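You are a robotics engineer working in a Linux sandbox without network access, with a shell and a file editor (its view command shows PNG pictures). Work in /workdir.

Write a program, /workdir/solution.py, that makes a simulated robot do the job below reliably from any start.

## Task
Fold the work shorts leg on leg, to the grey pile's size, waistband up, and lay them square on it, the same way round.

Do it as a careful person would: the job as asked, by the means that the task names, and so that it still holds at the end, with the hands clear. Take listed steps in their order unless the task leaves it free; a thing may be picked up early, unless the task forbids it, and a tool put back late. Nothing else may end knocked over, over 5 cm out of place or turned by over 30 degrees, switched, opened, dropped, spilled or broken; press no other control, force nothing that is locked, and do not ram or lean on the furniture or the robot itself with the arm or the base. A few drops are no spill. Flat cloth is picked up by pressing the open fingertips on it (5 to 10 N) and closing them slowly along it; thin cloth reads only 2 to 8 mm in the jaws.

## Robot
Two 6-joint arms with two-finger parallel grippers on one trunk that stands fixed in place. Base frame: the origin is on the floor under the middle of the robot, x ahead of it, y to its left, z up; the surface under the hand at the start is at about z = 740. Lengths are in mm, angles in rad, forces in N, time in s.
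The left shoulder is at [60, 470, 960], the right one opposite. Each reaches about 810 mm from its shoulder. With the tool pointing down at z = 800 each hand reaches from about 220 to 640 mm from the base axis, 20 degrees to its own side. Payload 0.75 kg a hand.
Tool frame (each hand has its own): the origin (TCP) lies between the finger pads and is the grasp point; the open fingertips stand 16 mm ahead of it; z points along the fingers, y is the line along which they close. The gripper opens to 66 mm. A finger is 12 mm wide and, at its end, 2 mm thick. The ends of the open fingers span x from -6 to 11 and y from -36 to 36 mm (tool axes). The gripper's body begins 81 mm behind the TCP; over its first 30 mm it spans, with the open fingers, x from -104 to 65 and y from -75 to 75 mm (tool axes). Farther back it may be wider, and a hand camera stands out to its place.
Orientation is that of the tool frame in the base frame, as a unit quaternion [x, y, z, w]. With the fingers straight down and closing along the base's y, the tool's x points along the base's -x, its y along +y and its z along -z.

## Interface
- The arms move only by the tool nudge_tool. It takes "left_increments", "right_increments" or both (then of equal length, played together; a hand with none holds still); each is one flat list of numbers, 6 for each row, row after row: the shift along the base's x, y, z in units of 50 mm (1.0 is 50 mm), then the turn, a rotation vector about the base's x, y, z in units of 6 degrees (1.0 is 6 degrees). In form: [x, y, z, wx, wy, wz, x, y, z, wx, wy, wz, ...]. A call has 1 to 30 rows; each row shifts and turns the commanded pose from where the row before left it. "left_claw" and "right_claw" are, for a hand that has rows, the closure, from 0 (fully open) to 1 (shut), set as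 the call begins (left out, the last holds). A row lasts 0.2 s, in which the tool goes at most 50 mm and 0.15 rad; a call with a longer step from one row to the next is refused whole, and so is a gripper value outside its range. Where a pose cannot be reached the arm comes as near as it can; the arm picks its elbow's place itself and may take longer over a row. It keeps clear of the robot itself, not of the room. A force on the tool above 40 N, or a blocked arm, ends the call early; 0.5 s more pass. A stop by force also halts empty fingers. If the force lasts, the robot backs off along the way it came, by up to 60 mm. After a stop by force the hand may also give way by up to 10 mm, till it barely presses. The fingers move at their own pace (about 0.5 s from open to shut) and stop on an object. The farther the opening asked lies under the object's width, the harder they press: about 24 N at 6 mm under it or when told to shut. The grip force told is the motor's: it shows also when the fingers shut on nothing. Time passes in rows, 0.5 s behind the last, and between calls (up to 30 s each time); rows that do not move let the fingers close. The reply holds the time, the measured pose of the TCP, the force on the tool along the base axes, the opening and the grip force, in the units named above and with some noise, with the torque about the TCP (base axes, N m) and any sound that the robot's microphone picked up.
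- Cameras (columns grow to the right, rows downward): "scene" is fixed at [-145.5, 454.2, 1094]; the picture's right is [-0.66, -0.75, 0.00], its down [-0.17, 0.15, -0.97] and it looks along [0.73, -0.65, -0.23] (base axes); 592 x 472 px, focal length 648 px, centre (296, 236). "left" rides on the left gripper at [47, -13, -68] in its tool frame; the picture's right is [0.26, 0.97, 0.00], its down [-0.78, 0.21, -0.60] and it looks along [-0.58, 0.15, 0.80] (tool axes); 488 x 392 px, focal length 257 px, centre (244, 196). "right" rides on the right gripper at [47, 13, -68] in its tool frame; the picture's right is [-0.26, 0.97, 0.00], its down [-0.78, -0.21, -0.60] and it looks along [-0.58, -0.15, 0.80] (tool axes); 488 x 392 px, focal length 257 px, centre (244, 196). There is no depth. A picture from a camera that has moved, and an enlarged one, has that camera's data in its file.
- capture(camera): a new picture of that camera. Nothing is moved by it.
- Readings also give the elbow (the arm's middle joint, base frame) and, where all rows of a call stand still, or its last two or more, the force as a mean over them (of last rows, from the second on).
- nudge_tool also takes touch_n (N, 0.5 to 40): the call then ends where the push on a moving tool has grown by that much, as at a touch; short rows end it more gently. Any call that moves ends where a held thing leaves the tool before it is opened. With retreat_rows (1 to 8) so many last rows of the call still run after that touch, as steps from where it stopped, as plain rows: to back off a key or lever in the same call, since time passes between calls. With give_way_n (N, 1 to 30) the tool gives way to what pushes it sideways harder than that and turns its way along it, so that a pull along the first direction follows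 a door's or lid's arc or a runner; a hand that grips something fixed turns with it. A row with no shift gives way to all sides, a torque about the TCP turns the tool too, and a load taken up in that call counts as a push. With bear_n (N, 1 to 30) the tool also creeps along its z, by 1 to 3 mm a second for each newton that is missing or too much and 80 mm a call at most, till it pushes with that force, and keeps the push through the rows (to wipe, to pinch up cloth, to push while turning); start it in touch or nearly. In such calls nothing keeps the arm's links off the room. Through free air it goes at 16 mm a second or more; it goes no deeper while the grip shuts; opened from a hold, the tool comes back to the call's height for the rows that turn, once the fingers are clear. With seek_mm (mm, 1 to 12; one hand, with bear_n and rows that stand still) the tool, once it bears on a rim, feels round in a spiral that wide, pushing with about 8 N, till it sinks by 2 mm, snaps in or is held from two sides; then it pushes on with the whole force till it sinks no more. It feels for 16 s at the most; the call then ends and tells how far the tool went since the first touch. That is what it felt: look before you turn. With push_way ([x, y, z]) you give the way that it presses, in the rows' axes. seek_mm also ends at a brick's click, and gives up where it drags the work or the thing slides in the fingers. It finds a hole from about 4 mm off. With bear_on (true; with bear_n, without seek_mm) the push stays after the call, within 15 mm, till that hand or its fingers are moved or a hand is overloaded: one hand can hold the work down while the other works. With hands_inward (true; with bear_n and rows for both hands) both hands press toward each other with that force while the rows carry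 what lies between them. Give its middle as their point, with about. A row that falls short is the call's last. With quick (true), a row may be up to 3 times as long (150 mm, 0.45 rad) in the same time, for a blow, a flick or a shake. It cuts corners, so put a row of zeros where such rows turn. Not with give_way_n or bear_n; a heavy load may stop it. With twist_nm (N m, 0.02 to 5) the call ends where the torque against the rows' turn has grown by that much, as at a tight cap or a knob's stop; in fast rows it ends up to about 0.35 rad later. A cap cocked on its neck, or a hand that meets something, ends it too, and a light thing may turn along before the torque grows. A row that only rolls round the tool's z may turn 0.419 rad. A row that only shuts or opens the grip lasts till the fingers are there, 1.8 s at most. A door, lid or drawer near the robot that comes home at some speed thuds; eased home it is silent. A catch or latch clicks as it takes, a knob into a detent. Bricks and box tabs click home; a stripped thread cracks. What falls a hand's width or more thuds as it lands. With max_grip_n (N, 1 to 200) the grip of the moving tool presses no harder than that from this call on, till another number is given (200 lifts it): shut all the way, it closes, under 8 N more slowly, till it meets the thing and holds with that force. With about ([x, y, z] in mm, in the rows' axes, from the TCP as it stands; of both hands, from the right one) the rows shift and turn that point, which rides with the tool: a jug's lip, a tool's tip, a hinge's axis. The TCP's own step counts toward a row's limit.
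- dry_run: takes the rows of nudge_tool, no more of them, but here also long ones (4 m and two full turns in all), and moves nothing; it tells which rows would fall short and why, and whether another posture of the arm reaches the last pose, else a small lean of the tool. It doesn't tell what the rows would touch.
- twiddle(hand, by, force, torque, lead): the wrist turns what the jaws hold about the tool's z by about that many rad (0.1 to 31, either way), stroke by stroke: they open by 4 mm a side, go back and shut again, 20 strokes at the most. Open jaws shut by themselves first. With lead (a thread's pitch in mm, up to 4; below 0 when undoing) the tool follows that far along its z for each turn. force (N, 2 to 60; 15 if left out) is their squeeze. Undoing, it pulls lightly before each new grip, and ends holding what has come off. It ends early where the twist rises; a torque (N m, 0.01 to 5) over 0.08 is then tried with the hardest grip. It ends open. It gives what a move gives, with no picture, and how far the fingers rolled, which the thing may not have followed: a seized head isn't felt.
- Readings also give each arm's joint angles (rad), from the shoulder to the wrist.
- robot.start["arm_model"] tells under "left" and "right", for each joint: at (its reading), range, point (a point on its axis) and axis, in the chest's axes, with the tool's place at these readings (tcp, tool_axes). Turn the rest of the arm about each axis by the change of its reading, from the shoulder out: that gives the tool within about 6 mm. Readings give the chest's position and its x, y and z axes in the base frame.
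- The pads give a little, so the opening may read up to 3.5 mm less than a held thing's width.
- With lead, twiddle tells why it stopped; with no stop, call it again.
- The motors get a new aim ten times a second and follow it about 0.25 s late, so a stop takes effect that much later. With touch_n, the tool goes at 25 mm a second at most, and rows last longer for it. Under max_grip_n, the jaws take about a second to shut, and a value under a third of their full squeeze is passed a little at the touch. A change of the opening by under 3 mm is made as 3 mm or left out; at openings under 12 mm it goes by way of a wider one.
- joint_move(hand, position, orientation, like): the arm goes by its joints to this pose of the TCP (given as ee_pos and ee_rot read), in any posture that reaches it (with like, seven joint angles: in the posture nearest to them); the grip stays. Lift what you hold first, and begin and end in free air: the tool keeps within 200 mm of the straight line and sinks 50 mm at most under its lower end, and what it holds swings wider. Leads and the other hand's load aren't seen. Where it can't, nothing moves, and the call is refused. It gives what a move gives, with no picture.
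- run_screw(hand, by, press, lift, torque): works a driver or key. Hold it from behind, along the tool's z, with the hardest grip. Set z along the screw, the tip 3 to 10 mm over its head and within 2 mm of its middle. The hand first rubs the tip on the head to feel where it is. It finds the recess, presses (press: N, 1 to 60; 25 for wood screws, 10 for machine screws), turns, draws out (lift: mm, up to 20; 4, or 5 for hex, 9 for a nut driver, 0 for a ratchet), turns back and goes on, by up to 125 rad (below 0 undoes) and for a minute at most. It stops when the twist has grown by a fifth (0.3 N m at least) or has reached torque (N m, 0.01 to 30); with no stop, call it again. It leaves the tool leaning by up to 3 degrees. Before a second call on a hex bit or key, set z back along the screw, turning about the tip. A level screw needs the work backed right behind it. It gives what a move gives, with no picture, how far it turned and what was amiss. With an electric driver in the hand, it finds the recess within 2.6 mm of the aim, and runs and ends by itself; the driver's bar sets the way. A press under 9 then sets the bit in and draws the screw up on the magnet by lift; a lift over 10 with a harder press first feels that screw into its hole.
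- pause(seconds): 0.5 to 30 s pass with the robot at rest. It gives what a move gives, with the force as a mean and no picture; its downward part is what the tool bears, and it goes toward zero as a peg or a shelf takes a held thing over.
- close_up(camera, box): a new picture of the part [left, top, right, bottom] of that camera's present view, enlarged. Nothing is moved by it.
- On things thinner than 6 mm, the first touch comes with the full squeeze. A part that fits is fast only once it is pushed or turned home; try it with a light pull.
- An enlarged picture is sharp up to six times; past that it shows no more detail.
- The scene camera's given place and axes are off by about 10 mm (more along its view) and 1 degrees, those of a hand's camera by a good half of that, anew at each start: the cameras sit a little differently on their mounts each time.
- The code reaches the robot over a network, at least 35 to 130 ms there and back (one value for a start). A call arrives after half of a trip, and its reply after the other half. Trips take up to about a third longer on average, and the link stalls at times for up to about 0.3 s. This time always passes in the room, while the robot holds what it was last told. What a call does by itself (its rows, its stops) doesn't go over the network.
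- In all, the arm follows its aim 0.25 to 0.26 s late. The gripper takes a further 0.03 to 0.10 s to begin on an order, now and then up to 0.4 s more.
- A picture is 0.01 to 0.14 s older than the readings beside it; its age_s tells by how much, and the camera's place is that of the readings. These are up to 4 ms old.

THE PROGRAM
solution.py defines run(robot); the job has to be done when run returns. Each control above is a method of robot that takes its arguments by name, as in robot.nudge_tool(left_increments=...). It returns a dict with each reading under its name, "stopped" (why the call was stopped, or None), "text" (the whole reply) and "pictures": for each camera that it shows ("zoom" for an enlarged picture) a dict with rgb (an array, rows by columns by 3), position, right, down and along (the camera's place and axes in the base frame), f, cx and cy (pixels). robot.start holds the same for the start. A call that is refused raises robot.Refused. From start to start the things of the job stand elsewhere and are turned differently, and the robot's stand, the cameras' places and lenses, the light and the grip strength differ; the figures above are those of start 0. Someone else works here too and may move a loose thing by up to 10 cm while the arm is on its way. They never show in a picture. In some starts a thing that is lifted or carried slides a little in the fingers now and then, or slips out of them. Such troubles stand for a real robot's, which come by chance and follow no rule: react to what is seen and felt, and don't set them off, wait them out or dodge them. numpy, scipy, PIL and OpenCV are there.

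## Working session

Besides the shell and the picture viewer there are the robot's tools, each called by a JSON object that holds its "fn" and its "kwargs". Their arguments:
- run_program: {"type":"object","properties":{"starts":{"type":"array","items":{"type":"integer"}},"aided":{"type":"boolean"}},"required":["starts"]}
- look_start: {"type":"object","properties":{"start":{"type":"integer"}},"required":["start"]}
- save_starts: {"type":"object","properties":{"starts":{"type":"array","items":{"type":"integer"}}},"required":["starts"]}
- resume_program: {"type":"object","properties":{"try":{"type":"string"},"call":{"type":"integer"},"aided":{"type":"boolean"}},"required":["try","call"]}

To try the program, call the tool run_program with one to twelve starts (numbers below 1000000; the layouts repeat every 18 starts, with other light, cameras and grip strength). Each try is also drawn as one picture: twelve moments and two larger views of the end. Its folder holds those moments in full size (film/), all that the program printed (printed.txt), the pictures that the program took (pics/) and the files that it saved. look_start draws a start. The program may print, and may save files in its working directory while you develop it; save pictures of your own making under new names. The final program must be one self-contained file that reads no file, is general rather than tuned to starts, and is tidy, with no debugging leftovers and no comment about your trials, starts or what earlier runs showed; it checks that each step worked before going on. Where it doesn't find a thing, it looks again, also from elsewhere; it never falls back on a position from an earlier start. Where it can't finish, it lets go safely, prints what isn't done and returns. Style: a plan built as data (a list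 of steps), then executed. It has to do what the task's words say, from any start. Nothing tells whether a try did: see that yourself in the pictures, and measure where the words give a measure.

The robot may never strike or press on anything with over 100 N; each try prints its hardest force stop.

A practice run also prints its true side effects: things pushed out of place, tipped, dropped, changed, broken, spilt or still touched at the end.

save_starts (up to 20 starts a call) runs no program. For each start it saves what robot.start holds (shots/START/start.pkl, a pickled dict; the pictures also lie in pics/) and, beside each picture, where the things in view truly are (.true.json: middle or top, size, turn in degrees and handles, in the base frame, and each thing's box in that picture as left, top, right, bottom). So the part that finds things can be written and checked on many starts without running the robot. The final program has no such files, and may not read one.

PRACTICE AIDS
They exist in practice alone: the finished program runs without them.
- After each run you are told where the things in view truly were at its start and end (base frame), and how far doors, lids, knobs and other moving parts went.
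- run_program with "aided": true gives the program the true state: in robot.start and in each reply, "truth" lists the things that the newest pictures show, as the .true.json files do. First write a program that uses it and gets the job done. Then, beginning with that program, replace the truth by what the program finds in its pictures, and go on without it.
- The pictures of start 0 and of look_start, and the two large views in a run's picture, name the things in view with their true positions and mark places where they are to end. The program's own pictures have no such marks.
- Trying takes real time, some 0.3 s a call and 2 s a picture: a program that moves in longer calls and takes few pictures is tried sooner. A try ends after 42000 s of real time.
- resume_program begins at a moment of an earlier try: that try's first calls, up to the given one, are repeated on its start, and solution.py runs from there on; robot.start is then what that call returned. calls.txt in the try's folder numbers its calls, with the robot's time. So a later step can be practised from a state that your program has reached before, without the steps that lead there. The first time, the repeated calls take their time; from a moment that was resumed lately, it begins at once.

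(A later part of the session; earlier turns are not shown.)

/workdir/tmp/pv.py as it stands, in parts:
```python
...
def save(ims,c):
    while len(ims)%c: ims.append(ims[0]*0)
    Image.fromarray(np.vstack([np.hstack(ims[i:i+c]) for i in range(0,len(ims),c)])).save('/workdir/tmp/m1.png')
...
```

```bash
cd /workdir && sed -n 830,1204p solution.py
```

```text
        rotation = fingers_down(shorts.angle, -10)
        if not arms.lower({hand: (shorts.at(45, y), rotation)}, sight):
            return None
        return arms.slide(hand, [[(shorts.at(45 + way[0], y + way[1]), rotation)]], force) @ shorts.left

    def leg_edges(self, hand, span, *wanted):
        """Where lengthwise edges of the legs lie in a span from the hem; each is given by its facing and rough y."""
        arms, shorts = self.arms, self.shorts
        spots = shorts.to_base([(x, y + sign * dy) for sign, y in wanted
                                for x in (20, 120, 260) for dy in (-70, -20, 30, 120)])
        for height in (1080, 1130, 1050):
            arms.aim(hand, spots, height, elsewhere=True)
            edges = arms.edges(hand, OPEN_SHORTS)
            places = [edge_place(shorts, edges, 1, sign, span, y) for sign, y in wanted]
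            if None not in places:
                return places
        raise Unfinished("the legs cannot be made out")

    def outer_edge(self, hand):
        """How far from the middle line the outer edge of the leg on the hand's side lies."""
        return abs(self.leg_edges(hand, (15, 115), (-SIDE[hand], -SIDE[hand] * 260))[0])

    def close_legs(self, right=-LEG_GAP / 2, left=LEG_GAP / 2):
        """Slides the left leg over until its inner edge meets the right leg's."""
        for _ in range(3):
            slid = self.slide_leg(LEFT, left + 54, (0, right - left - 9), LEG_FORCE, (OPEN_SHORTS, self.shorts))
            if slid is not None:
                break
            self.shorts = self.arms.locate(LEFT, OPEN_SHORTS, self.shorts)[0]
        if slid is None or left + slid > right + 8:
            raise Unfinished("the legs could not be brought together")
        self.junction = self.shorts.at(43, (right + left + slid) / 2 + HEM_BIAS)

    def spread_legs(self):
        """Swings both legs out flat again after a pinch has rucked them up. Returns their inner edges."""
        for hand in (RIGHT, LEFT):
            edge, out = self.outer_edge(hand), -SIDE[hand]
            if edge < LEG_EDGE - 6:
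                self.slide_leg(hand, out * (edge - 90), (LEG_EDGE - edge) * np.array([0.4, out]), LEG_FORCE)
            self.arms.rest(hand)
        return self.leg_edges(LEFT, (25, 65), (1, -35), (-1, 35))

    def pinch_hem(self):
        """Pinches both legs where they meet. The left one is caught if it stays drawn in after a tug at it."""
        arms = self.arms
        for attempt, least in enumerate(DRAWN_IN):
            if attempt:
                self.close_legs(*self.spread_legs())
            closed = self.outer_edge(LEFT)
            station = {RIGHT: (self.junction, fingers_down(self.shorts.angle - 8, -18))}
            if not arms.lower(station):
                raise Unfinished("the hem is out of reach")
            arms.pinch([RIGHT], HEM_FORCE)
            arms.pick_up([RIGHT])
            self.slide_leg(LEFT, 165, (0, TUG), TUG_FORCE)
            arms.tighten([RIGHT])
            if arms.width(RIGHT) > HEM_BITE and closed - self.outer_edge(LEFT) > least:
                return
            arms.unpinch(station, HEM_FORCE)
        raise Unfinished("the two legs could not be pinched together")

    def lift_hem(self):
        """Lifts the hem, which draws the waistband within the left hand's reach."""
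        arms = self.arms
        arms.rest(LEFT)
        within_reach = SHOULDER[LEFT][0] + np.sqrt(690 ** 2 - (SHOULDER[LEFT][1] - self.shorts.origin[1]) ** 2)
        height = np.clip(980 + (555 - within_reach) / 1.17, 940, 1030)
        high = {RIGHT: stretched(RIGHT, (235, max(self.junction[1], 20), height), leaned(fingers_down(0), 15, 90))}
        arms.move([{RIGHT: (at_height(self.junction, 840), arms.pose(RIGHT)[1])}, high], step=25)
        arms.settle(high, 8)
        self.check_hold([RIGHT], "the hem")

    def check_hold(self, hands, what):
        if any(self.arms.width(hand) < 1.5 for hand in hands):
            raise Unfinished(f"{what} slipped out of the fingers")

    def find_waistband(self):
        arms = self.arms
        hem = arms.tip(RIGHT)
        guess = Frame(hem[0] + 325, self.shorts.origin[1], 0)
        ends = [(x, y) for x in (-110, -60, -10) for y in (-220, -180, 180, 220)] + [(-30, 0), (30, 0)]
        for height in (1120, 1170, 1080, 1140):
            arms.aim(LEFT, guess.to_base(ends), height, elsewhere=True)
            for _ in range(3):
                neck = waistband_middle(*arms.edges(LEFT, OPEN_SHORTS), hem)
                if neck is None:
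                    break
                excess = level_distance(neck.origin, SHOULDER[LEFT]) - 706
                if excess < 0 or arms.tip(RIGHT)[2] > 1060:
                    return neck
                arms.lift([RIGHT], min(excess + 20, 60))
        raise Unfinished("the waistband was not found")

    def pinch_waistband(self):
        """Pinches the front and the back of the waistband in their middle with the left hand."""
        arms = self.arms
        for claw, depth in ((0.25, 30), (0.0, 36), (0.0, 42)):
            neck = self.find_waistband()
            point = neck.at(-depth, 0)
            arms.shift({RIGHT: [np.array([25, 0, -25])]})
            for skew in (0, -12, -24, -36):
                rotation = level_grip(LEFT, point, neck.angle + skew, skews=range(0, -31, -5))
                if rotation is not None and arms.lower({LEFT: (point, rotation)}, claw=claw):
                    break
            else:
                raise Unfinished("the waistband is out of reach")
            arms.pinch([LEFT], NECK_FORCE)
            arms.pick_up([LEFT])
            self.check_hold([RIGHT], "the hem")
            if arms.width(LEFT) > NECK_BITE:
                return
            arms.move([{LEFT: (point + [0, 0, 8], rotation)}], step=15)
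            arms.hold([LEFT], 2, claw=0)
            arms.lift([LEFT], 100)
            arms.shift({RIGHT: [np.array([-25, 0, 25])]})
        raise Unfinished("the waistband could not be pinched")

    def lay_leg_on_leg(self):
        """Lets the halves hang back to back and lays them down sideways, outer edge first."""
        arms = self.arms
        pile = self.pile.to_base(PILE.points)
        for angle in LAY_ANGLE - np.arange(5):
            line = Frame(249, -22 + 0.3 * self.shorts.origin[1], angle + 7)
            if np.linalg.norm(pile - line.to_base([RIDGE, 0]), axis=1).min() > 55:
                break
        travel = heading(angle + 104)
        ends = {RIGHT: line.at(0, 0, BENCH), LEFT: line.at(RIDGE, 0, BENCH)}

        def station(number):
            tips = {hand: ends[hand] - travel * SIDE_LAY[hand][number][0] + UP * SIDE_LAY[hand][number][1]
                    for hand in HANDS}
            return {RIGHT: stretched(RIGHT, tips[RIGHT], fingers_down(line.angle, -3 * number)),
                    LEFT: stretched(LEFT, tips[LEFT], leaned(fingers_down(line.angle - 10), 30, bearing(-travel)))}

        neck, hanging = arms.tip(LEFT), station(0)
        raised = {LEFT: stretched(LEFT, at_height(neck, 980), fingers_down(8)),
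                  RIGHT: stretched(RIGHT, (260, neck[1] - 170, 1045), fingers_down(20))}
        offsets = {LEFT: 135 * UP - 30 * line.ahead, RIGHT: -20 * UP - 20 * line.ahead}
        waist_high = {hand: stretched(hand, hanging[hand][0] + offsets[hand], hanging[hand][1]) for hand in HANDS}
        arms.move([raised, waist_high], step=22, wait=3)
        arms.tighten(HANDS)
        arms.move([hanging], step=22)
        arms.settle(hanging, 8)
        arms.hold(HANDS, 4)
        self.check_hold(HANDS, "the shorts")
        arms.follow([station(number) for number in range(1, 5)], step=16)
        arms.move([station(5)], step=12)
        arms.hold(HANDS, 2, claw=0.6)
        arms.shift({RIGHT: [heading(angle + 62) * 28], LEFT: [travel * 22 + [0, 0, 26]]}, step=15)
        arms.shift({RIGHT: [np.array([10, 10, 120])], LEFT: [np.array([0, 0, 100])]})
        arms.hold(HANDS, 1, claw=0)
        arms.rest(LEFT)
        self.shorts, _ = arms.locate(RIGHT, HALVED_SHORTS, Frame.through((40, -70), line.origin, angle))

    def parking_place(self):
        """The nearest place for the halved shorts that is clear of the pile's berth and of other things."""
        arms, line = self.arms, Frame(*self.berth.origin, PARK_ANGLE)
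        aside = clearance(line, self.berth) - 20
        places = [Frame(*line.to_base([ahead, aside]), PARK_ANGLE) for ahead in range(-300, -80, 4)]
        places = [place for place in places if 568 < level_distance(place.at(215, -243), SHOULDER[RIGHT]) < 612]
        arms.aim(RIGHT, places[0].to_base(list(product((-20, 40, 200), (-150, -250, -340)))), 1080)
        clutter = arms.clutter(RIGHT)

        def covered(place):
            return (abs(place.to_local(clutter) - (146, -225)) < (154, 115)).all(1).sum() // 5

        return min(places, key=covered)

    def make_room(self):
        """Slides the halved shorts out of the pile's berth; a short stroke back takes out the bend that this makes."""
        arms, place = self.arms, self.parking_place()

        def turn_missed(contact):
            middle = (self.shorts.angle + place.angle) / 2
            way = turned(place.to_base(contact) - self.shorts.to_base(contact), -middle)
            arm = np.subtract(contact, (228, -142))
            turn = np.degrees((arm[0] * way[1] - arm[1] * way[0]) / (165 ** 2 + arm @ arm))
            return abs(self.shorts.angle + turn - place.angle)

        for _ in range(3):
            contact = min(((x, -215) for x in range(100, 301, 5)), key=turn_missed)
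            start, end = self.shorts.at(*contact, CLOTH + 3), place.at(*contact, CLOTH + 3)
            points = [*np.linspace(start, end - OVERSHOOT * place.left, 4), end + 3 * place.left]
            yaws = [*np.linspace(self.shorts.angle, place.angle, 4), place.angle]
            path = [(point, level_grip(RIGHT, point, yaw, range(10, 56, 2))) for point, yaw in zip(points, yaws)]
            if any(rotation is None for _, rotation in path):
                break
            if arms.lower({RIGHT: path[0]}, (HALVED_SHORTS, self.shorts)):
                arms.slide(RIGHT, [path[1:-1], path[-1:]], TOW_FORCE)
            self.shorts, _ = arms.locate(RIGHT, HALVED_SHORTS, place)
            if clearance(self.shorts, self.berth) > 4:
                return
        raise Unfinished("there is no room for the pile beside the shorts")

    def push(self, frames, offsets):
        """Pushes the pile through frames with the left hand's open fingertips, which glide on the bench."""
        arms = self.arms
        way = int(np.sign(frames[-1].origin[1] - frames[0].origin[1]))
        edge = PUSHED_EDGE[way]
        along = np.clip((offsets.min() + offsets.max()) / 2 - 5, edge.least, edge.most)

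        def pose(frame, gap=0):
            tip = frame.at(along, -way * (edge.distance + gap), BENCH)
            rotations = [fingers_down(frame.angle + edge.skew + 90 * way, lean) for lean in range(edge.lean, -21, -2)]
            return tip, next((r for r in rotations if reachable(LEFT, tip, r, 588)), rotations[-1])

        if arms.lower({LEFT: pose(frames[0], gap=22)}, (PILE, self.pile) if self.top is PILE else None):
            arms.slide(LEFT, [[pose(frame) for frame in frames]], 2, frames[-1].left * -way * 15)
        else:
            arms.lift([LEFT], 100)

    def push_pile(self, goals):
        """Pushes the pile in stages toward the best of some goals, each of which has a cost, and looks after each."""
        way = int(np.sign(goals[0][0].origin[1] - self.pile.origin[1]))
        for _ in range(5):
            pile = self.pile
            nearest = min((goal for goal, _ in goals),
                          key=lambda goal: abs(goal.to_local(pile.origin)[0]) + 2 * abs(goal.angle - pile.angle))
            distance = way * pile.to_local(nearest.origin)[1]
            if distance < 16:
                break
            straight = Frame(*pile.to_base(turned([0, way * distance], PUSHED_EDGE[way].slant)), pile.angle)
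            frames, offsets = push_path(pile, best_goal(pile, goals) if distance > 75 else straight)
            count = 5 if distance > 220 or distance > 150 and np.ptp(offsets) > 56 else 9
            self.push(frames[:count], offsets[:count])
            seen = self.arms.locate(LEFT, self.top, frames[count - 1], views=1)[0]
            self.pile = Frame(*seen.to_base(self.seat.origin), seen.angle + self.seat.angle)

    def fetch_pile(self):
        """Slides the pile to its berth."""
        arms, berth = self.arms, self.berth
        arms.rest(RIGHT)
        self.home = self.pile = arms.locate(LEFT, PILE, self.pile)[0]
        goals = [goal for goal in berths(berth.angle) if clearance(self.shorts, goal[0]) > 2]
        self.push_pile(goals)
        if np.linalg.norm(self.pile.origin - berth.origin) > 60:
            raise Unfinished("the pile did not reach the middle of the bench")

    def fold_station(self, depth):
        """Looks at the halved shorts and gives the poses for pinching both ends of the second fold line."""
        shorts, edges = self.arms.locate(RIGHT, HALVED_SHORTS, self.shorts)

        def edge(axis, sign, span, expected):
            place = edge_place(shorts, edges, axis, sign, span, expected)
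            return expected if place is None else place

        fold = edge(0, 1, (-150, -20), LENGTH) - FOLDED_LENGTH
        seam, outer = edge(1, 1, (fold, fold + 90), 0), edge(1, -1, (fold - 20, fold + 45), -283)
        self.shorts, self.fold = shorts, Frame(*shorts.to_base([fold, seam]), shorts.angle + FOLD_SLANT)
        self.grips = {LEFT: -SEAM_DEPTH, RIGHT: outer + depth - seam}
        station = {}
        for hand, leans in ((RIGHT, range(PICK_LEAN, 0, -2)), (LEFT, range(18, 50, 2))):
            point, yaw = self.fold.at(0, self.grips[hand], CLOTH + 4), self.fold.angle + 90 * SIDE[hand]
            station[hand] = point, level_grip(hand, point, yaw, leans, range(0, -39 * SIDE[hand], -2 * SIDE[hand]))
            if station[hand][1] is None:
                raise Unfinished("the fold line is out of reach")
            self.skews[hand] = wrapped(bearing(station[hand][1].apply([0, 1, 0])) - 90 - yaw)
        return station

    def pinch_fold_line(self):
        """Pinches both plies at both ends of the second fold line."""
        arms = self.arms
        for depth in EDGE_DEPTHS:
            arms.rest(LEFT)
            station = self.fold_station(depth)
            if arms.lower(station, (HALVED_SHORTS, self.shorts)):
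                arms.pinch(HANDS, FOLD_FORCE)
                arms.pick_up(HANDS)
                if all(arms.width(hand) > FOLD_BITE for hand in HANDS):
                    return
                arms.unpinch(station, FOLD_FORCE)
        raise Unfinished("the fold line could not be pinched")

    def lay_on_pile(self):
        """Lifts the shorts by the fold line and drapes them on the pile, waistband first."""
        arms, pile = self.arms, self.pile
        drop = FOLDED_LENGTH - HALF_OPENING

        def station(frame, x, z, aside=0, rolls=(0, 0), leans=(0, 24)):
            for short in range(0, 60, 4):
                poses = {hand: carrying(hand, frame.at(x, SEAM_AT + self.grips[hand] - aside - short, z),
                                        frame.angle + self.skews[hand], lean, roll)
                         for hand, lean, roll in zip(HANDS, leans, rolls)}
                if poses[RIGHT] and poses[LEFT]:
                    return poses
            raise Unfinished("the pile is out of reach")

        def laying(height, ahead, aside, rolls):
            return station(pile, WAIST_AT - drop + height + ahead, PILE_TOP + LAY_HEIGHT + height, aside, rolls)

        here = Frame.through((0, SEAM_AT + self.grips[LEFT]), arms.tip(LEFT), self.fold.angle)
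        hanging = laying(*LAY_PATH[0])
        arms.move([station(here, 0, z, leans=(18, 30)) for z in (900, PILE_TOP + drop + 45)], step=25)
        arms.tighten(HANDS)
        arms.move([hanging], step=20)
        arms.settle(hanging, 5)
        # A taut fold line holds the hands together and splays what hangs from it, so it is given some slack.
        strain = self.grips[LEFT] - self.grips[RIGHT] - np.linalg.norm(arms.tip(LEFT) - arms.tip(RIGHT))
        self.grips[RIGHT] += np.clip(1.5 * (strain - 2), 0, 10)
        arms.hold(HANDS, 6)
        self.check_hold(HANDS, "the shorts")
        *way, laid = [laying(*waypoint) for waypoint in LAY_PATH[1:]]
        arms.follow(way, step=14)
        arms.move([laid], step=10)
        arms.settle(laid, 5)
        arms.hold(HANDS, 2, claw=0.7)
        arms.shift({hand: [up * UP - back * pile.ahead for back, up in LET_GO] for hand in HANDS}, step=14)
        arms.hold(HANDS, 1, claw=0)
        arms.rest(RIGHT)

    def inspect_stack(self):
        """Measures how the folded shorts lie on the pile."""
        shorts, edges = self.arms.locate(LEFT, FOLDED_SHORTS, self.pile)
        points = edges[0][FOLDED_SHORTS.match(shorts, *edges, 40)[1]]
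        self.top, self.seat = FOLDED_SHORTS, Frame(*shorts.to_local(self.pile.origin), self.pile.angle - shorts.angle)
        overhang = np.percentile((abs(self.pile.to_local(points)) - PILE_HALF_SIZE).max(1), 97)
        if overhang > 14 or np.linalg.norm(self.seat.origin) > 25 or abs(self.seat.angle) > 8:
            print("Not done: the shorts lie on the pile, but not square within its edges.")

    def return_pile(self):
        """Slides the loaded pile back to where it stood, but clear of the robot and of the bench's edge."""
        home = self.home
        goals = [(Frame(*(home.origin + (dx, -4)), home.angle + turn), 2 * abs(dx + 3) + abs(turn))
                 for dx in range(-19, 38, 4) for turn in range(-16, 17, 2)]
        self.push_pile([goal for goal in goals if rearmost(goal[0]) > PLATFORM_CLEAR])
        if np.linalg.norm(self.pile.origin - home.origin) > 45:
            raise Unfinished("the pile is not back in its place")

    def give_up(self):
        """Lets go of the shorts and, if the pile has been moved, slides it back."""
        if self.pile is not self.home:
            self.withdraw()
            with suppress(Unfinished, self.arms.robot.Refused):
                self.return_pile()

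    def withdraw(self):
        """Sets down anything held and takes both hands clear."""
        arms = self.arms
        holding = [hand for hand in HANDS if arms.width(hand) < 20]
        if holding:
            height = max(0, min(arms.tip(hand)[2] for hand in holding) - 850)
            arms.shift({hand: [-height * UP] for hand in holding})
        arms.hold(HANDS, 3, claw=0)
        for hand in HANDS:
            with suppress(arms.robot.Refused):
                arms.rest(hand)


PLAN = [
    ("find the shorts", Job.survey),
    ("find the pile", Job.find_pile),
    ("bring the legs together", Job.close_legs),
    ("take the hem", Job.pinch_hem),
    ("lift the hem", Job.lift_hem),
    ("take the waistband", Job.pinch_waistband),
    ("lay leg on leg", Job.lay_leg_on_leg),
    ("make room for the pile", Job.make_room),
    ("fetch the pile", Job.fetch_pile),
    ("take the second fold line", Job.pinch_fold_line),
    ("lay the shorts on the pile", Job.lay_on_pile),
    ("check the stack", Job.inspect_stack),
    ("put the pile back", Job.return_pile),
]


def run(robot):
    job = Job(robot)
    for number, (_, step) in enumerate(PLAN):
        try:
            step(job)
        except (Unfinished, robot.Refused) as trouble:
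            print(f"Stopped: {trouble}. Not done:", "; ".join(name for name, _ in PLAN[number:]))
            job.give_up()
            break
    job.withdraw()
```

```bash
cd /workdir && ls runs/073_start269 runs/073_start269/film runs/073_start269/pics | head -90; cat runs/073_start269/printed.txt; ls tmp | head -150
```

```text
runs/073_start269:
calls.txt
film
film.png
pics
printed.txt
solution.py

runs/073_start269/film:
00_0s.png
01_25s.png
02_45s.png
03_71s.png
04_90s.png
05_114s.png
06_138s.png
07_175s.png
08_207s.png
09_258s.png
10_304s.png
11_367s.png

runs/073_start269/pics:
000_left.json
000_left.png
000_right.json
000_right.png
000_scene.json
000_scene.png
003_right.json
003_right.png
006_right.json
006_right.png
008_right.json
008_right.png
010_right.json
010_right.png
013_right.json
013_right.png
016_left.json
016_left.png
019_left.json
019_left.png
021_left.json
021_left.png
024_left.json
024_left.png
026_left.json
026_left.png
029_left.json
029_left.png
031_left.json
031_left.png
043_left.json
043_left.png
072_left.json
072_left.png
077_left.json
077_left.png
115_right.json
115_right.png
117_right.json
117_right.png
120_right.json
120_right.png
134_right.json
134_right.png
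137_left.json
137_left.png
139_left.json
139_left.png
142_left.json
142_left.png
150_left.json
150_left.png
152_left.json
152_left.png
162_left.json
162_left.png
165_right.json
165_right.png
168_right.json
168_right.png
191_right.json
191_right.png
194_right.json
194_right.png
228_left.json
228_left.png
230_left.json
206_scene.png
210_scene.png
cal.py
cal2.pkl
cal2.py
cal3.py
cal4.py
cal5.py
caps.py
cs.npy
cs.py
cx.py
cy.py
e1.py
e2.py
e3.py
e_full.py
e_lay.py
e_probe.py
e_rel.py
e_retry.py
e_tug.py
e_tug2.py
ed.py
fin.py
fing.py
fs.txt
gv.py
hp.py
hq.py
hv.py
hv.sh
hz.py
jv.py
last.sh
last_exp.py
lay.py
lg.sh
log.txt
lv.sh
lw.sh
m1.png
m2.png
mk.sh
mont.py
opt.py
p1.py
pile1.py
pile2.py
pu.py
pv.py
reg.py
rel.sh
res.sh
sl.sh
sv.py
t.py
tcal.py
tv.py
tw.py
un.py
un057.txt
un073.txt
v.py
var.py
wg.py
x.py
x1.py
x2.py
x3.py
x4.py
x5.py
x6.npy
x6.py
x7.py
x8.py
```

```bash
cd /workdir && cat tmp/fin.py; cat tmp/e_lay.py; cat tmp/mk.sh; cat tmp/un.py; cat tmp/un073.txt | head -40
```

```text
"""fin.py RUNDIR...: last view of every stack + final numbers"""
import sys,re,ast; sys.path.insert(0,'/workdir/tmp')
from pv import *
ims=[]
for d in sys.argv[1:]:
    L=open(d+'/log.txt').read(); R=[c for c in caps(d) if c['cam']=='left' and c['step'] in('inspect_stack','return_pile') and pileframe(c)]
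    if not R: print(d,'incomplete',re.findall('FAIL.*',L)); continue
    c=R[-1]; P=pileframe(c); t=T(c,'work shorts')[0]; p=P.to_local(np.array(t['corners']+t['own_corners']+[t['neck']])); lo,hi=p.min(0),p.max(0)
    h=np.array(ast.literal_eval(re.search(r'piles (\[\(.*\])',L).group(1))); e=np.array(ast.literal_eval(re.findall(r'piles (\[\(.*\])',L)[-1]))
    bad=[n for n,ok in (('x-',-154<=lo[0]<=-114),('x+',114<=hi[0]<=154),('y-',-173.5<=lo[1]<=-133.5),('y+',133.5<=hi[1]<=173.5),('len',abs(hi[0]-lo[0]-278)<=25),('wid',abs(hi[1]-lo[1]-317)<=25)) if not ok]
    print(d[5:],'x %.0f %.0f y %.0f %.0f size %.0f %.0f top %.0f'%(lo[0],hi[0],lo[1],hi[1],*(hi-lo),t['top_z']),'pile moved',(e-h[:len(e)]).tolist() if len(h)>=len(e) else (e[0]-h[0]).tolist(),'rear %.0f'%rearmost(P),bad,re.findall('FAIL.*',L),open(d+'/printed.txt').read().strip()[:80])
    ims.append(top(c,P,788,(-185,185,-200,200),1.0))
save(ims,4)
def corners(self):
    t=CUR['spy'].truth['work shorts']; return np.rint(self.shorts.to_local(np.array(t['own_corners'][:2]))).astype(int).tolist()
spy_on(Job,'outer_edge',lambda r,s,h:log('   CYC',h,'edge %.1f'%r,'w',s.arms.width(RIGHT),corners(s)))
spy_on(Job,'slide_leg',lambda r,s,h,y,d,*a,**k:log('   CYC slid',h,85 if d[1]<0 and h==LEFT else round(y),round(d[1]),r and round(r)))
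VARIANTS={k:dict(BIAS=HEM_BIAS) for k in range(18)}
def insp(r,s):
    sh,e=CUR['loc']; p=s.pile.to_local(e[0][FOLDED_SHORTS.match(sh,*e,40)[1]]); o=(abs(p)-PILE_HALF_SIZE).max(1)
    log('   INSP',len(p),np.percentile(o,[90,97,99]).round().tolist(),np.percentile(p,[1,99],axis=0).round().tolist(),s.seat)
spy_on(Job,'inspect_stack',insp)
#!/bin/sh
cd /workdir; cat dev/sol.py dev/hooks.py $1 > solution.py
import sys; sys.path.insert(0,'/workdir/dev')
from sol import *
for l in open(sys.argv[1]):
    a,c,n,p,h=[np.array(x.split(),float) for x in l.split('|')]
    P=Frame(p[0],p[1],p[2]+90)
    f=lambda q:'(%4.0f %4.0f)'%tuple(P.to_local(q[:2]))
    print(int(a[0]),'mid',f(a[1:]),'corners',*[f(q) for q in c.reshape(4,2)],'neck',f(n),n[2],'pile',(p-h).tolist())
259 422 469 783 | 500 299 552 350 577 430 578 429 | 549 617 773 | 436 446 -80 | 415 436 -84
260 356 512 786 | 462 373 476 388 493 473 510 488 | 468 669 778 | 375 490 -74 | 341 487 -87
261 366 468 781 | 456 319 483 348 534 453 532 446 | 486 635 790 | 381 447 -73 | 382 453 -88
262 367 531 783 | 433 361 496 414 526 496 531 502 | 489 690 777 | 379 502 -80 | 370 495 -94
263 348 532 784 | 450 383 471 411 503 510 502 486 | 472 674 783 | 361 511 -78 | 357 505 -90
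264 364 464 782 | 447 301 479 325 518 423 519 428 | 492 619 778 | 378 445 -82 | 374 437 -93
265 343 512 784 | 414 348 465 393 500 479 490 454 | 480 641 806 | 352 489 -82 | 336 491 -88
266 385 446 786 | 493 293 512 331 528 426 555 434 | 490 616 781 | 411 428 -71 | 398 431 -86
267 423 512 782 | 559 381 557 403 577 512 582 492 | 520 675 795 | 436 494 -71 | 427 501 -84
268 405 471 784 | 518 324 538 362 561 483 566 443 | 514 628 793 | 421 443 -72 | 422 450 -87
269 398 541 784 | 458 382 509 418 566 522 569 527 | 520 709 773 | 423 527 -75 | 422 536 -89
328 481 546 783 | 511 360 585 403 635 505 642 517 | 617 701 777 | 504 530 -81 | 501 531 -90
```

View /workdir/runs/073_start269/film.png

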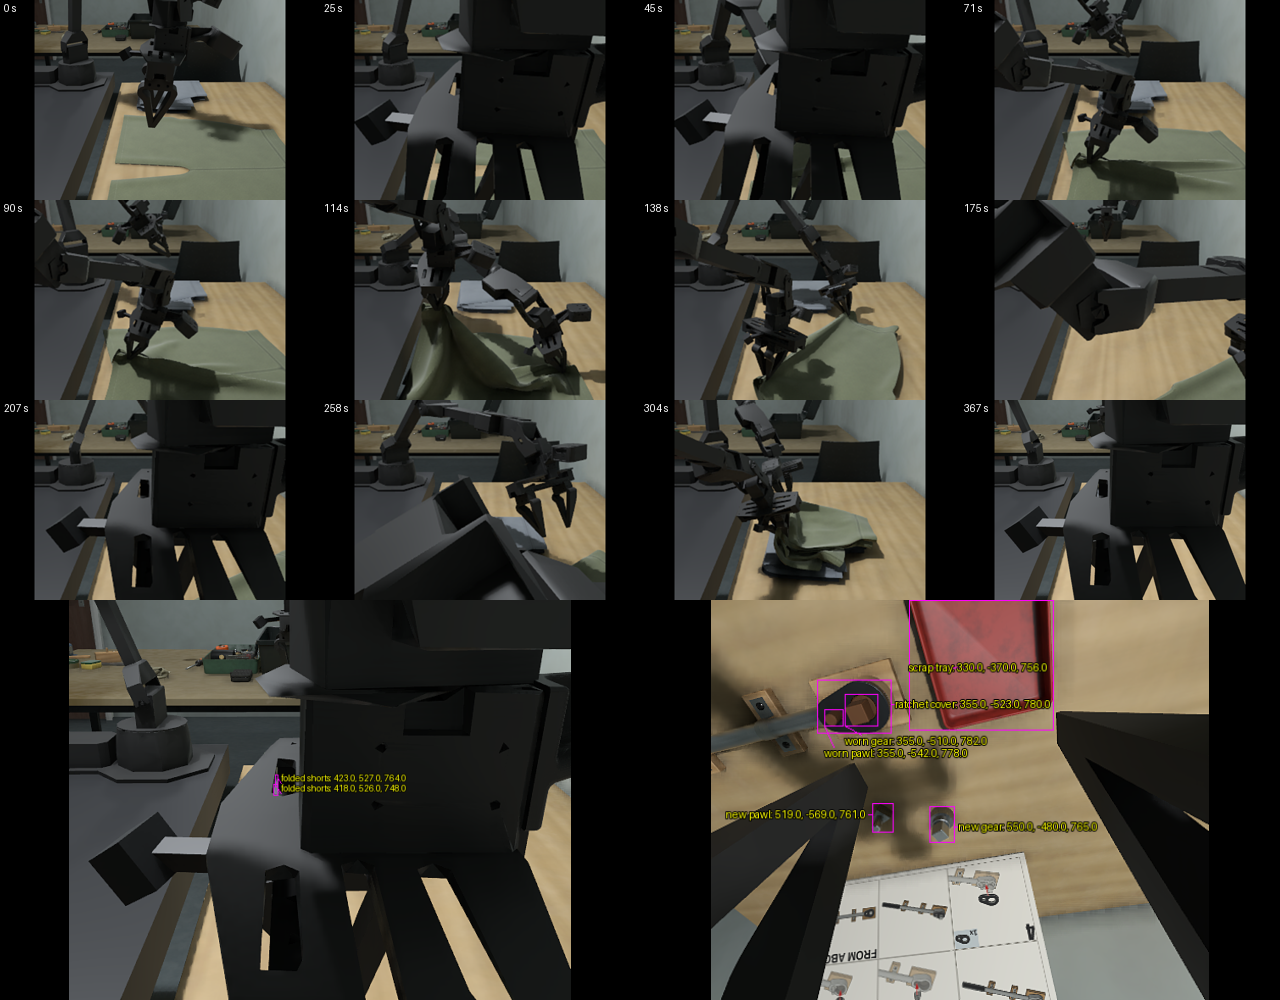

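```bash
cd /workdir && python3 tmp/un.py tmp/un073.txt; cat tmp/pv.py; cat dev/hooks.py | head -150; for d in runs/073_*; do echo $d $(ls $d/pics/*.png | tail -3); done
```

```text
259 mid ( -10   25) corners (  38 -156) (  98 -115) ( 136  -40) ( 137  -41) neck ( 141  149) 773.0 pile [21.0, 10.0, 4.0]
260 mid ( -12   26) corners (  51 -136) (  69 -126) ( 109  -49) ( 129  -39) neck ( 139  146) 778.0 pile [34.0, 3.0, 13.0]
261 mid (  -8   24) corners (  34 -144) (  69 -124) ( 148  -39) ( 144  -45) neck ( 155  149) 790.0 pile [-1.0, -6.0, 15.0]
262 mid (  -7   31) corners (  29 -148) ( 100 -107) ( 144  -31) ( 150  -26) neck ( 141  166) 777.0 pile [9.0, 7.0, 14.0]
263 mid (  -8   23) corners (  60 -144) (  87 -121) ( 139  -31) ( 133  -54) neck ( 142  136) 783.0 pile [4.0, 6.0, 12.0]
264 mid ( -11   21) corners (  48 -152) (  83 -133) ( 136  -41) ( 137  -36) neck ( 137  156) 778.0 pile [4.0, 8.0, 11.0]
265 mid (  -6   24) corners (  42 -148) (  99 -111) ( 145  -31) ( 132  -54) neck ( 148  133) 806.0 pile [16.0, -2.0, 6.0]
266 mid ( -19   25) corners (  34 -154) (  64 -125) ( 110  -40) ( 138  -41) neck ( 136  152) 781.0 pile [13.0, -3.0, 15.0]
267 mid (  -6   21) corners (  80 -147) (  85 -125) ( 139  -29) ( 137  -49) neck ( 138  144) 795.0 pile [9.0, -7.0, 13.0]
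268 mid (  -7   32) corners (  55 -143) (  86 -113) ( 146   -5) ( 138  -45) neck ( 146  147) 793.0 pile [-1.0, -7.0, 15.0]
269 mid ( -21   20) corners (  -4 -149) (  55 -128) ( 137  -42) ( 141  -38) neck ( 141  151) 773.0 pile [1.0, -9.0, 14.0]
328 mid ( -20   19) corners ( -20 -169) (  60 -138) ( 125  -45) ( 134  -34) neck ( 138  151) 777.0 pile [3.0, -1.0, 9.0]
"""pv.py cols rundir:n[:z] ... : calibrated top views in the true pile frame (or BOX=base), with truth overlays"""
import sys,json,glob,os; sys.path.insert(0,'/workdir/dev'); sys.path.insert(0,'/workdir/tmp')
from sol import *
from PIL import Image
def load(f):
    p={k:(np.array(v) if isinstance(v,list) else v) for k,v in json.load(open(f[:-4]+'.json')).items()}
    p['rgb']=np.array(Image.open(f).convert('RGB')); return p
def caps(d):
    C=[json.loads(l) for l in open(d+'/caps.jsonl')]; F=[f for f in sorted(glob.glob(d+'/pics/*.png')) if not os.path.basename(f).startswith('000')]
    F=F[-len(C):]
    for c,f in zip(C,F): c['file']=f; assert c['cam'] in f,(c['cam'],f)
    return C
def T(c,name): return sorted([t for t in c.get('truth') or [] if t['name']==name],key=lambda t:-t['centre'][2])
def pileframe(c):
    P=T(c,'folded shorts'); return Frame(*P[0]['centre'][:2],P[0]['yaw']+90) if P else None
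def top(c,F,z,box=(-200,200,-220,220),s=1.0):
    v=View(c['cam'],load(c['file']),c); e=np.array(c['errors'][c['cam']])
    U,V=np.meshgrid(np.arange(0,489,8.),np.arange(0,393,8.)); px=np.c_[U.ravel(),V.ravel()]
    L=F.to_local(v.on_plane(px,z,e)); ok=np.abs(L).max(1)<900
    to=lambda L:np.c_[(box[3]-np.atleast_2d(L)[:,1])/s,(box[1]-np.atleast_2d(L)[:,0])/s]
    H=cv2.findHomography(px[ok]-.5,to(L[ok]))[0]
    im=cv2.warpPerspective(v.rgb,H,(int((box[3]-box[2])/s),int((box[1]-box[0])/s)),flags=cv2.INTER_CUBIC)
    im=np.clip(im*(150/np.percentile(im,80)),0,255).astype('u1')
    for t,col in zip(T(c,'folded shorts'),((255,255,0),(255,128,0))):
        f=Frame(*t['centre'][:2],t['yaw']+90); cv2.polylines(im,[np.rint(to(F.to_local(f.to_base([(139,158.5),(-139,158.5),(-139,-158.5),(139,-158.5)])))).astype('i4')],True,col,1)
    for t in T(c,'work shorts'):
        for p,col in [(p,(255,0,255)) for p in t['corners']]+[(p,(255,0,0)) for p in t['own_corners']]+[(t['neck'],(0,255,255))]:
            cv2.circle(im,tuple(int(x) for x in to(F.to_local(p))[0]),3,col,-1)
    cv2.putText(im,c['file'][5:].replace('/pics',''),(5,12),0,.4,(255,255,255))
    return im
def save(ims,c):
    while len(ims)%c: ims.append(ims[0]*0)
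    Image.fromarray(np.vstack([np.hstack(ims[i:i+c]) for i in range(0,len(ims),c)])).save('/workdir/tmp/m1.png')
if __name__=='__main__':
    ims=[]
    for a in sys.argv[2:]:
        d,n,*z=a.split(':'); c=[c for c in caps('runs/'+d) if c['n']==int(n)][0]
        ims.append(top(c,pileframe(c),float(z[0]) if z else 785,s=0.85))
    save(ims,int(sys.argv[1]))


# ======== development hooks (not part of the final program)
import json, pickle, traceback
np.set_printoptions(precision=1, suppress=True, linewidth=200)
def log(*a):
    with open('log.txt','a') as f: print(*a,file=f)
Frame.__repr__=lambda s:'(%.0f,%.0f,%.1f)'%(*s.origin,s.angle)
LAYOUT={0:(378.1,176.9),1:(335.6,108.5),2:(335.4,109.5),3:(318.1,154.3),4:(423.7,249.8),5:(311.9,165.7),6:(387.7,316.0),7:(332.1,120.1),8:(330.4,123.2),9:(335.5,109.3),10:(326.3,134.6),11:(367.8,198.1),12:(328.8,127.9),13:(328.6,128.8),14:(327.8,129.8),15:(323.9,140.3),16:(273.6,91.3),17:(434.5,233.2)}
ZS={1:1007.5,2:1044.9,9:1016.3,12:1046.6,13:992.1,14:1009.7}
VARIANTS={}; STOP=None; RESUME=None; CUR={}
def level(A,h,r):
    y=A.pose(h)[1].apply([0,1,0]); ax=np.cross(y,[0,0,1])
    return 'roll=%.1f M=%.2f'%(np.degrees(y[2]),np.dot(r[h+'_moment'],ax))
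class Spy:
    def __init__(s,r): s.r=r; s.start=r.start; s.Refused=r.Refused; s.n=0; s.truth={}
    def call(s,name,**a):
        s.n+=1; r=getattr(s.r,name)(**a)
        for t in r.get('truth') or []: s.truth[t['name']+('L' if t['name']=='folded shorts' and t['centre'][2]<755 else '')]=t
        if name=='capture':
            with open('caps.jsonl','a') as f: f.write(json.dumps({'n':s.n,'cam':a['camera'],'step':CUR.get('step'),'errors':CUR['job'].arms.errors,**{k:v for k,v in {**CUR['job'].arms.reply,**r}.items() if k not in('pictures','text')}},default=lambda o:np.array(o).tolist())+'\n')
        if name in('nudge_tool','joint_move'):
            A=CUR['job'].arms; old=A.reply; A.reply=r; hs=[h for h in HANDS if h+'_increments' in a or a.get('hand')==h]
            tag=','.join('%s=%s'%(k,v) for k,v in a.items() if k in('bear_n','max_grip_n',hs[0]+'_claw'))
            log('#%d t=%.0f %s %s'%(s.n,r['time'],name[0],tag),*['%s %s F=%s w=%s g=%s'%(h[0],A.tip(h),np.array(r[h+'_wrist_force']).round(),r[h+'_width'],r[h+'_gripper_force']) for h in hs],*([level(A,h,r) for h in hs] if 'bear_n' in a or CUR.get('lv') else []),r['stopped'] or '',*['SHORT '+l[:200] for l in r['text'].split('\n') if 'out of reach' in l]); A.reply=old
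        return r
    def __getattr__(s,name): return lambda **a:s.call(name,**a)
def tell(tag=''):
    T=CUR['spy'].truth; t=T.get('work shorts')
    if t and tag!='low': log('   TRUTH',tag,np.array(t['own_corners']).astype(int).tolist(),'neck',t['neck'],'top',t['top_z'],'open',t['lies_open'],'piles',[(*T[k]['centre'][:2],T[k]['yaw']+90) for k in('folded shorts','folded shortsL') if k in T])
    if t and 'folded shorts' in T and tag in('END','the shorts') and CUR['step'] not in('lay_leg_on_leg',):
        F=Frame(*T['folded shorts']['centre'][:2],T['folded shorts']['yaw']+90); f=lambda p:np.rint(F.to_local(np.array(p))).astype(int).tolist()
        log('   INPILE',tag,'corners',f(t['corners']),'own',f(t['own_corners']),'neck',f(t['neck']),'top',t['top_z'])
def spy_on(cls,name,show):
    f=getattr(cls,name)
    def g(*a,**k):
        r=f(*a,**k); show(r,*a,**k); return r
    setattr(cls,name,g)
spy_on(Arms,'locate',lambda r,s,h,sh,g,**k:(log('   LOCATED',sh.colour,r[0],'guess',g),tell()))
spy_on(Shape,'fit',lambda r,s,p,*a:CUR.get('step')!='survey' and log('   fit',s.colour,len(p),r[0],round(r[1],2)))
spy_on(Arms,'settle',lambda r,s,st,*a:log('   settled',*['%s want %s err %s %s'%(h[0],p[0],s.tip(h)-p[0],np.degrees((s.pose(h)[1]*p[1].inv()).as_rotvec())) for h,p in st.items()]))
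spy_on(Job,'find_waistband',lambda r,s:(log('   NECK',r),tell()))
def held(r,s,*a):
    s.arms.robot.capture(camera='scene'); tell(a[1])
    if CUR['step']=='lay_on_pile': s.arms.snap(LEFT)
    if CUR['step']=='lay_leg_on_leg': probe(s,'hang')
def probe(job,tag):
    A=job.arms; A.snap(LEFT); t=CUR['spy'].truth.get('work shorts'); l,r=A.tip(LEFT),A.tip(RIGHT); a=bearing(l-r)
    f=lambda p,o:[int(x) for x in (*turned((np.array(p)-o)[:2],-a),p[2]-o[2])]
    if t: log('   PROBE %-8s'%tag,'waist',*[f(p,l) for p in t['own_corners'][2:]],'neck',f(t['neck'],l),'hem',*[f(p,r) for p in t['own_corners'][:2]],'span',int(np.linalg.norm(l-r)),'w',A.width(LEFT),A.width(RIGHT))
def halved(r,s):
    t=CUR['spy'].truth.get('work shorts')
    if t: log('   HALVED',s.shorts,np.rint(s.shorts.to_local(np.array(t['own_corners']))).astype(int).tolist(),'neck',s.shorts.to_local(t['neck']).round(),'top',t['top_z'])
spy_on(Job,'lay_leg_on_leg',halved); spy_on(Job,'make_room',halved)
spy_on(Job,'check_hold',held)
spy_on(Job,'parking_place',lambda r,s:log('   PLACE',r,round(level_distance(r.at(215,-243),SHOULDER[RIGHT]))))
spy_on(Job,'pinch_fold_line',lambda r,s:log('   GRIPS',s.grips,s.skews))
spy_on(Arms,'lower',lambda r,s,st,*a,**k:log('   lowered',r))
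spy_on(Arms,'unpinch',lambda r,s,*a:log('   UNPINCH'))
spy_on(Arms,'pick_up',lambda r,s,*a:log('   PICKED',[s.width(h) for h in a[0]]))
_ep=edge_place
def edge_place(*a):
    r=_ep(*a); log('   EDGE',a[2:],r); return r
_ed=Arms.edges
def _edges(s,h,sh): CUR['edges']=_ed(s,h,sh); return CUR['edges']
Arms.edges=_edges
def seen(r,s,h,sh,f):
    p,n=CUR['edges']; c=np.linalg.norm(p-s.tip(h)[:2],axis=1)<250
    log('   SIGHT',CUR['step'],r,c.sum(),*([round(sh.match(f,p[c],n[c],g)[1].mean(),2) for g in (22,12)] if c.any() else []))
spy_on(Arms,'still_there',seen)
_lo=Arms.locate
def _locate(s,*a,**k): CUR['loc']=_lo(s,*a,**k); return CUR['loc']
Arms.locate=_locate
spy_on(Job,'inspect_stack',lambda r,s:log('   SEAT',s.seat,'extent',np.percentile(s.pile.to_local(CUR['loc'][1][0]),[1,99],axis=0).round().tolist(),'overhang',np.percentile((abs(s.pile.to_local(CUR['loc'][1][0]))-PILE_HALF_SIZE).max(1),97).round()))
spy_on(Job,'lay_on_pile',lambda r,s:(s.arms.robot.capture(camera='scene'),tell('END')))
spy_on(Job,'push',lambda r,s,fr,of:log('   PUSH',fr[0],fr[-1],of.round()))
spy_on(Job,'survey',lambda r,s:log('   CAL',s.shorts,s.arms.errors,s.arms.tints))
spy_on(Job,'find_pile',lambda r,s:log('   BERTH',s.pile,s.berth))
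def run(robot):
    spy=Spy(robot); job=Job(spy); CUR.update(spy=spy,job=job); first=0
    p=robot.start['left_ee_pos']; k=min(LAYOUT,key=lambda i:abs(np.array(LAYOUT[i])-p[:2]).sum()+abs(ZS.get(i,p[2])-p[2]))
    if RESUME:
        import base64; first,k,st,(job.arms.errors,job.arms.tints)=pickle.loads(base64.b64decode(RESUME))
        job.__dict__.update({a:Frame(*b[1:]) if isinstance(b,tuple) and b[0]=='F' else b for a,b in st.items()})
        if first>11: job.top=FOLDED_SHORTS
        job.skews=job.skews or {}; job.grips=job.grips or {}
    globals().update(VARIANTS.get(k,{})); log('START',k,VARIANTS.get(k))
    for i,(name,step) in list(enumerate(PLAN))[first:]:
        CUR['step']=step.__name__; log('STEP',i,step.__name__,'after call',spy.n)
        pickle.dump((i,k,{a:('F',*b.origin,b.angle) if isinstance(b,Frame) else b for a,b in job.__dict__.items() if a not in('arms','top')},(job.arms.errors,job.arms.tints)),open('state%d.pkl'%i,'wb'))
        try: getattr(job,step.__name__)()
        except (Unfinished,robot.Refused) as e: log('FAIL',e); print('FAIL',name,e); break
        except Exception: log('CRASH',traceback.format_exc()); print('CRASH',name); break
        if step.__name__==STOP:
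            if STOP=='lay_on_pile':
                A=job.arms; A.robot.capture(camera='scene')
                for pts in ([(139,-160),(-139,-160),(0,-190),(60,-160),(139,0),(-139,0)],[(139,160),(-139,160),(0,190),(139,0),(-139,0),(139,-40)]): A.aim(LEFT,job.pile.to_base(pts)); A.snap(LEFT)
                tell('END')
            return
    CUR['step']='withdraw'; job.withdraw(); spy.capture(camera='scene'); tell('END'); log('HOME',job.home,job.pile)
runs/073_start259 runs/073_start259/pics/204_left.png runs/073_start259/pics/217_left.png runs/073_start259/pics/230_left.png
runs/073_start260 runs/073_start260/pics/199_left.png runs/073_start260/pics/212_left.png runs/073_start260/pics/222_left.png
runs/073_start261 runs/073_start261/pics/209_left.png runs/073_start261/pics/222_left.png runs/073_start261/pics/232_left.png
runs/073_start262 runs/073_start262/pics/202_left.png runs/073_start262/pics/215_left.png runs/073_start262/pics/227_left.png
runs/073_start263 runs/073_start263/pics/202_left.png runs/073_start263/pics/216_left.png runs/073_start263/pics/227_left.png
runs/073_start264 runs/073_start264/pics/197_left.png runs/073_start264/pics/209_left.png runs/073_start264/pics/222_left.png
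runs/073_start265 runs/073_start265/pics/204_left.png runs/073_start265/pics/214_left.png runs/073_start265/pics/225_left.png
runs/073_start266 runs/073_start266/pics/207_left.png runs/073_start266/pics/221_left.png runs/073_start266/pics/230_left.png
runs/073_start267 runs/073_start267/pics/206_left.png runs/073_start267/pics/216_left.png runs/073_start267/pics/225_left.png
runs/073_start268 runs/073_start268/pics/199_left.png runs/073_start268/pics/216_left.png runs/073_start268/pics/225_left.png
runs/073_start269 runs/073_start269/pics/230_left.png runs/073_start269/pics/241_left.png runs/073_start269/pics/250_left.png
runs/073_start328 runs/073_start328/pics/201_left.png runs/073_start328/pics/212_left.png runs/073_start328/pics/222_left.png
```

```bash
cd /workdir && cat > tmp/lastp.py <<'E'
import sys,glob,numpy as np,cv2
from PIL import Image
k=int(sys.argv[1]); ims=[]
for d in sys.argv[2:]:
    f=sorted(glob.glob(d+'/pics/*_left.png'))[k]
    im=np.array(Image.open(f).convert('RGB')).astype(float); im=np.clip(im*(160/np.percentile(im,85)),0,255).astype('u1')
    im=np.ascontiguousarray(im[:340,24:464]); cv2.putText(im,f[5:].replace('/pics',''),(5,14),0,.5,(255,255,255)); ims.append(im)
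while len(ims)%3: ims.append(ims[0]*0)
Image.fromarray(np.vstack([np.hstack(ims[i:i+3]) for i in range(0,len(ims),3)])).save('tmp/m2.png')
E
python3 tmp/lastp.py -1 runs/073_*
```

```text
(no output)
```

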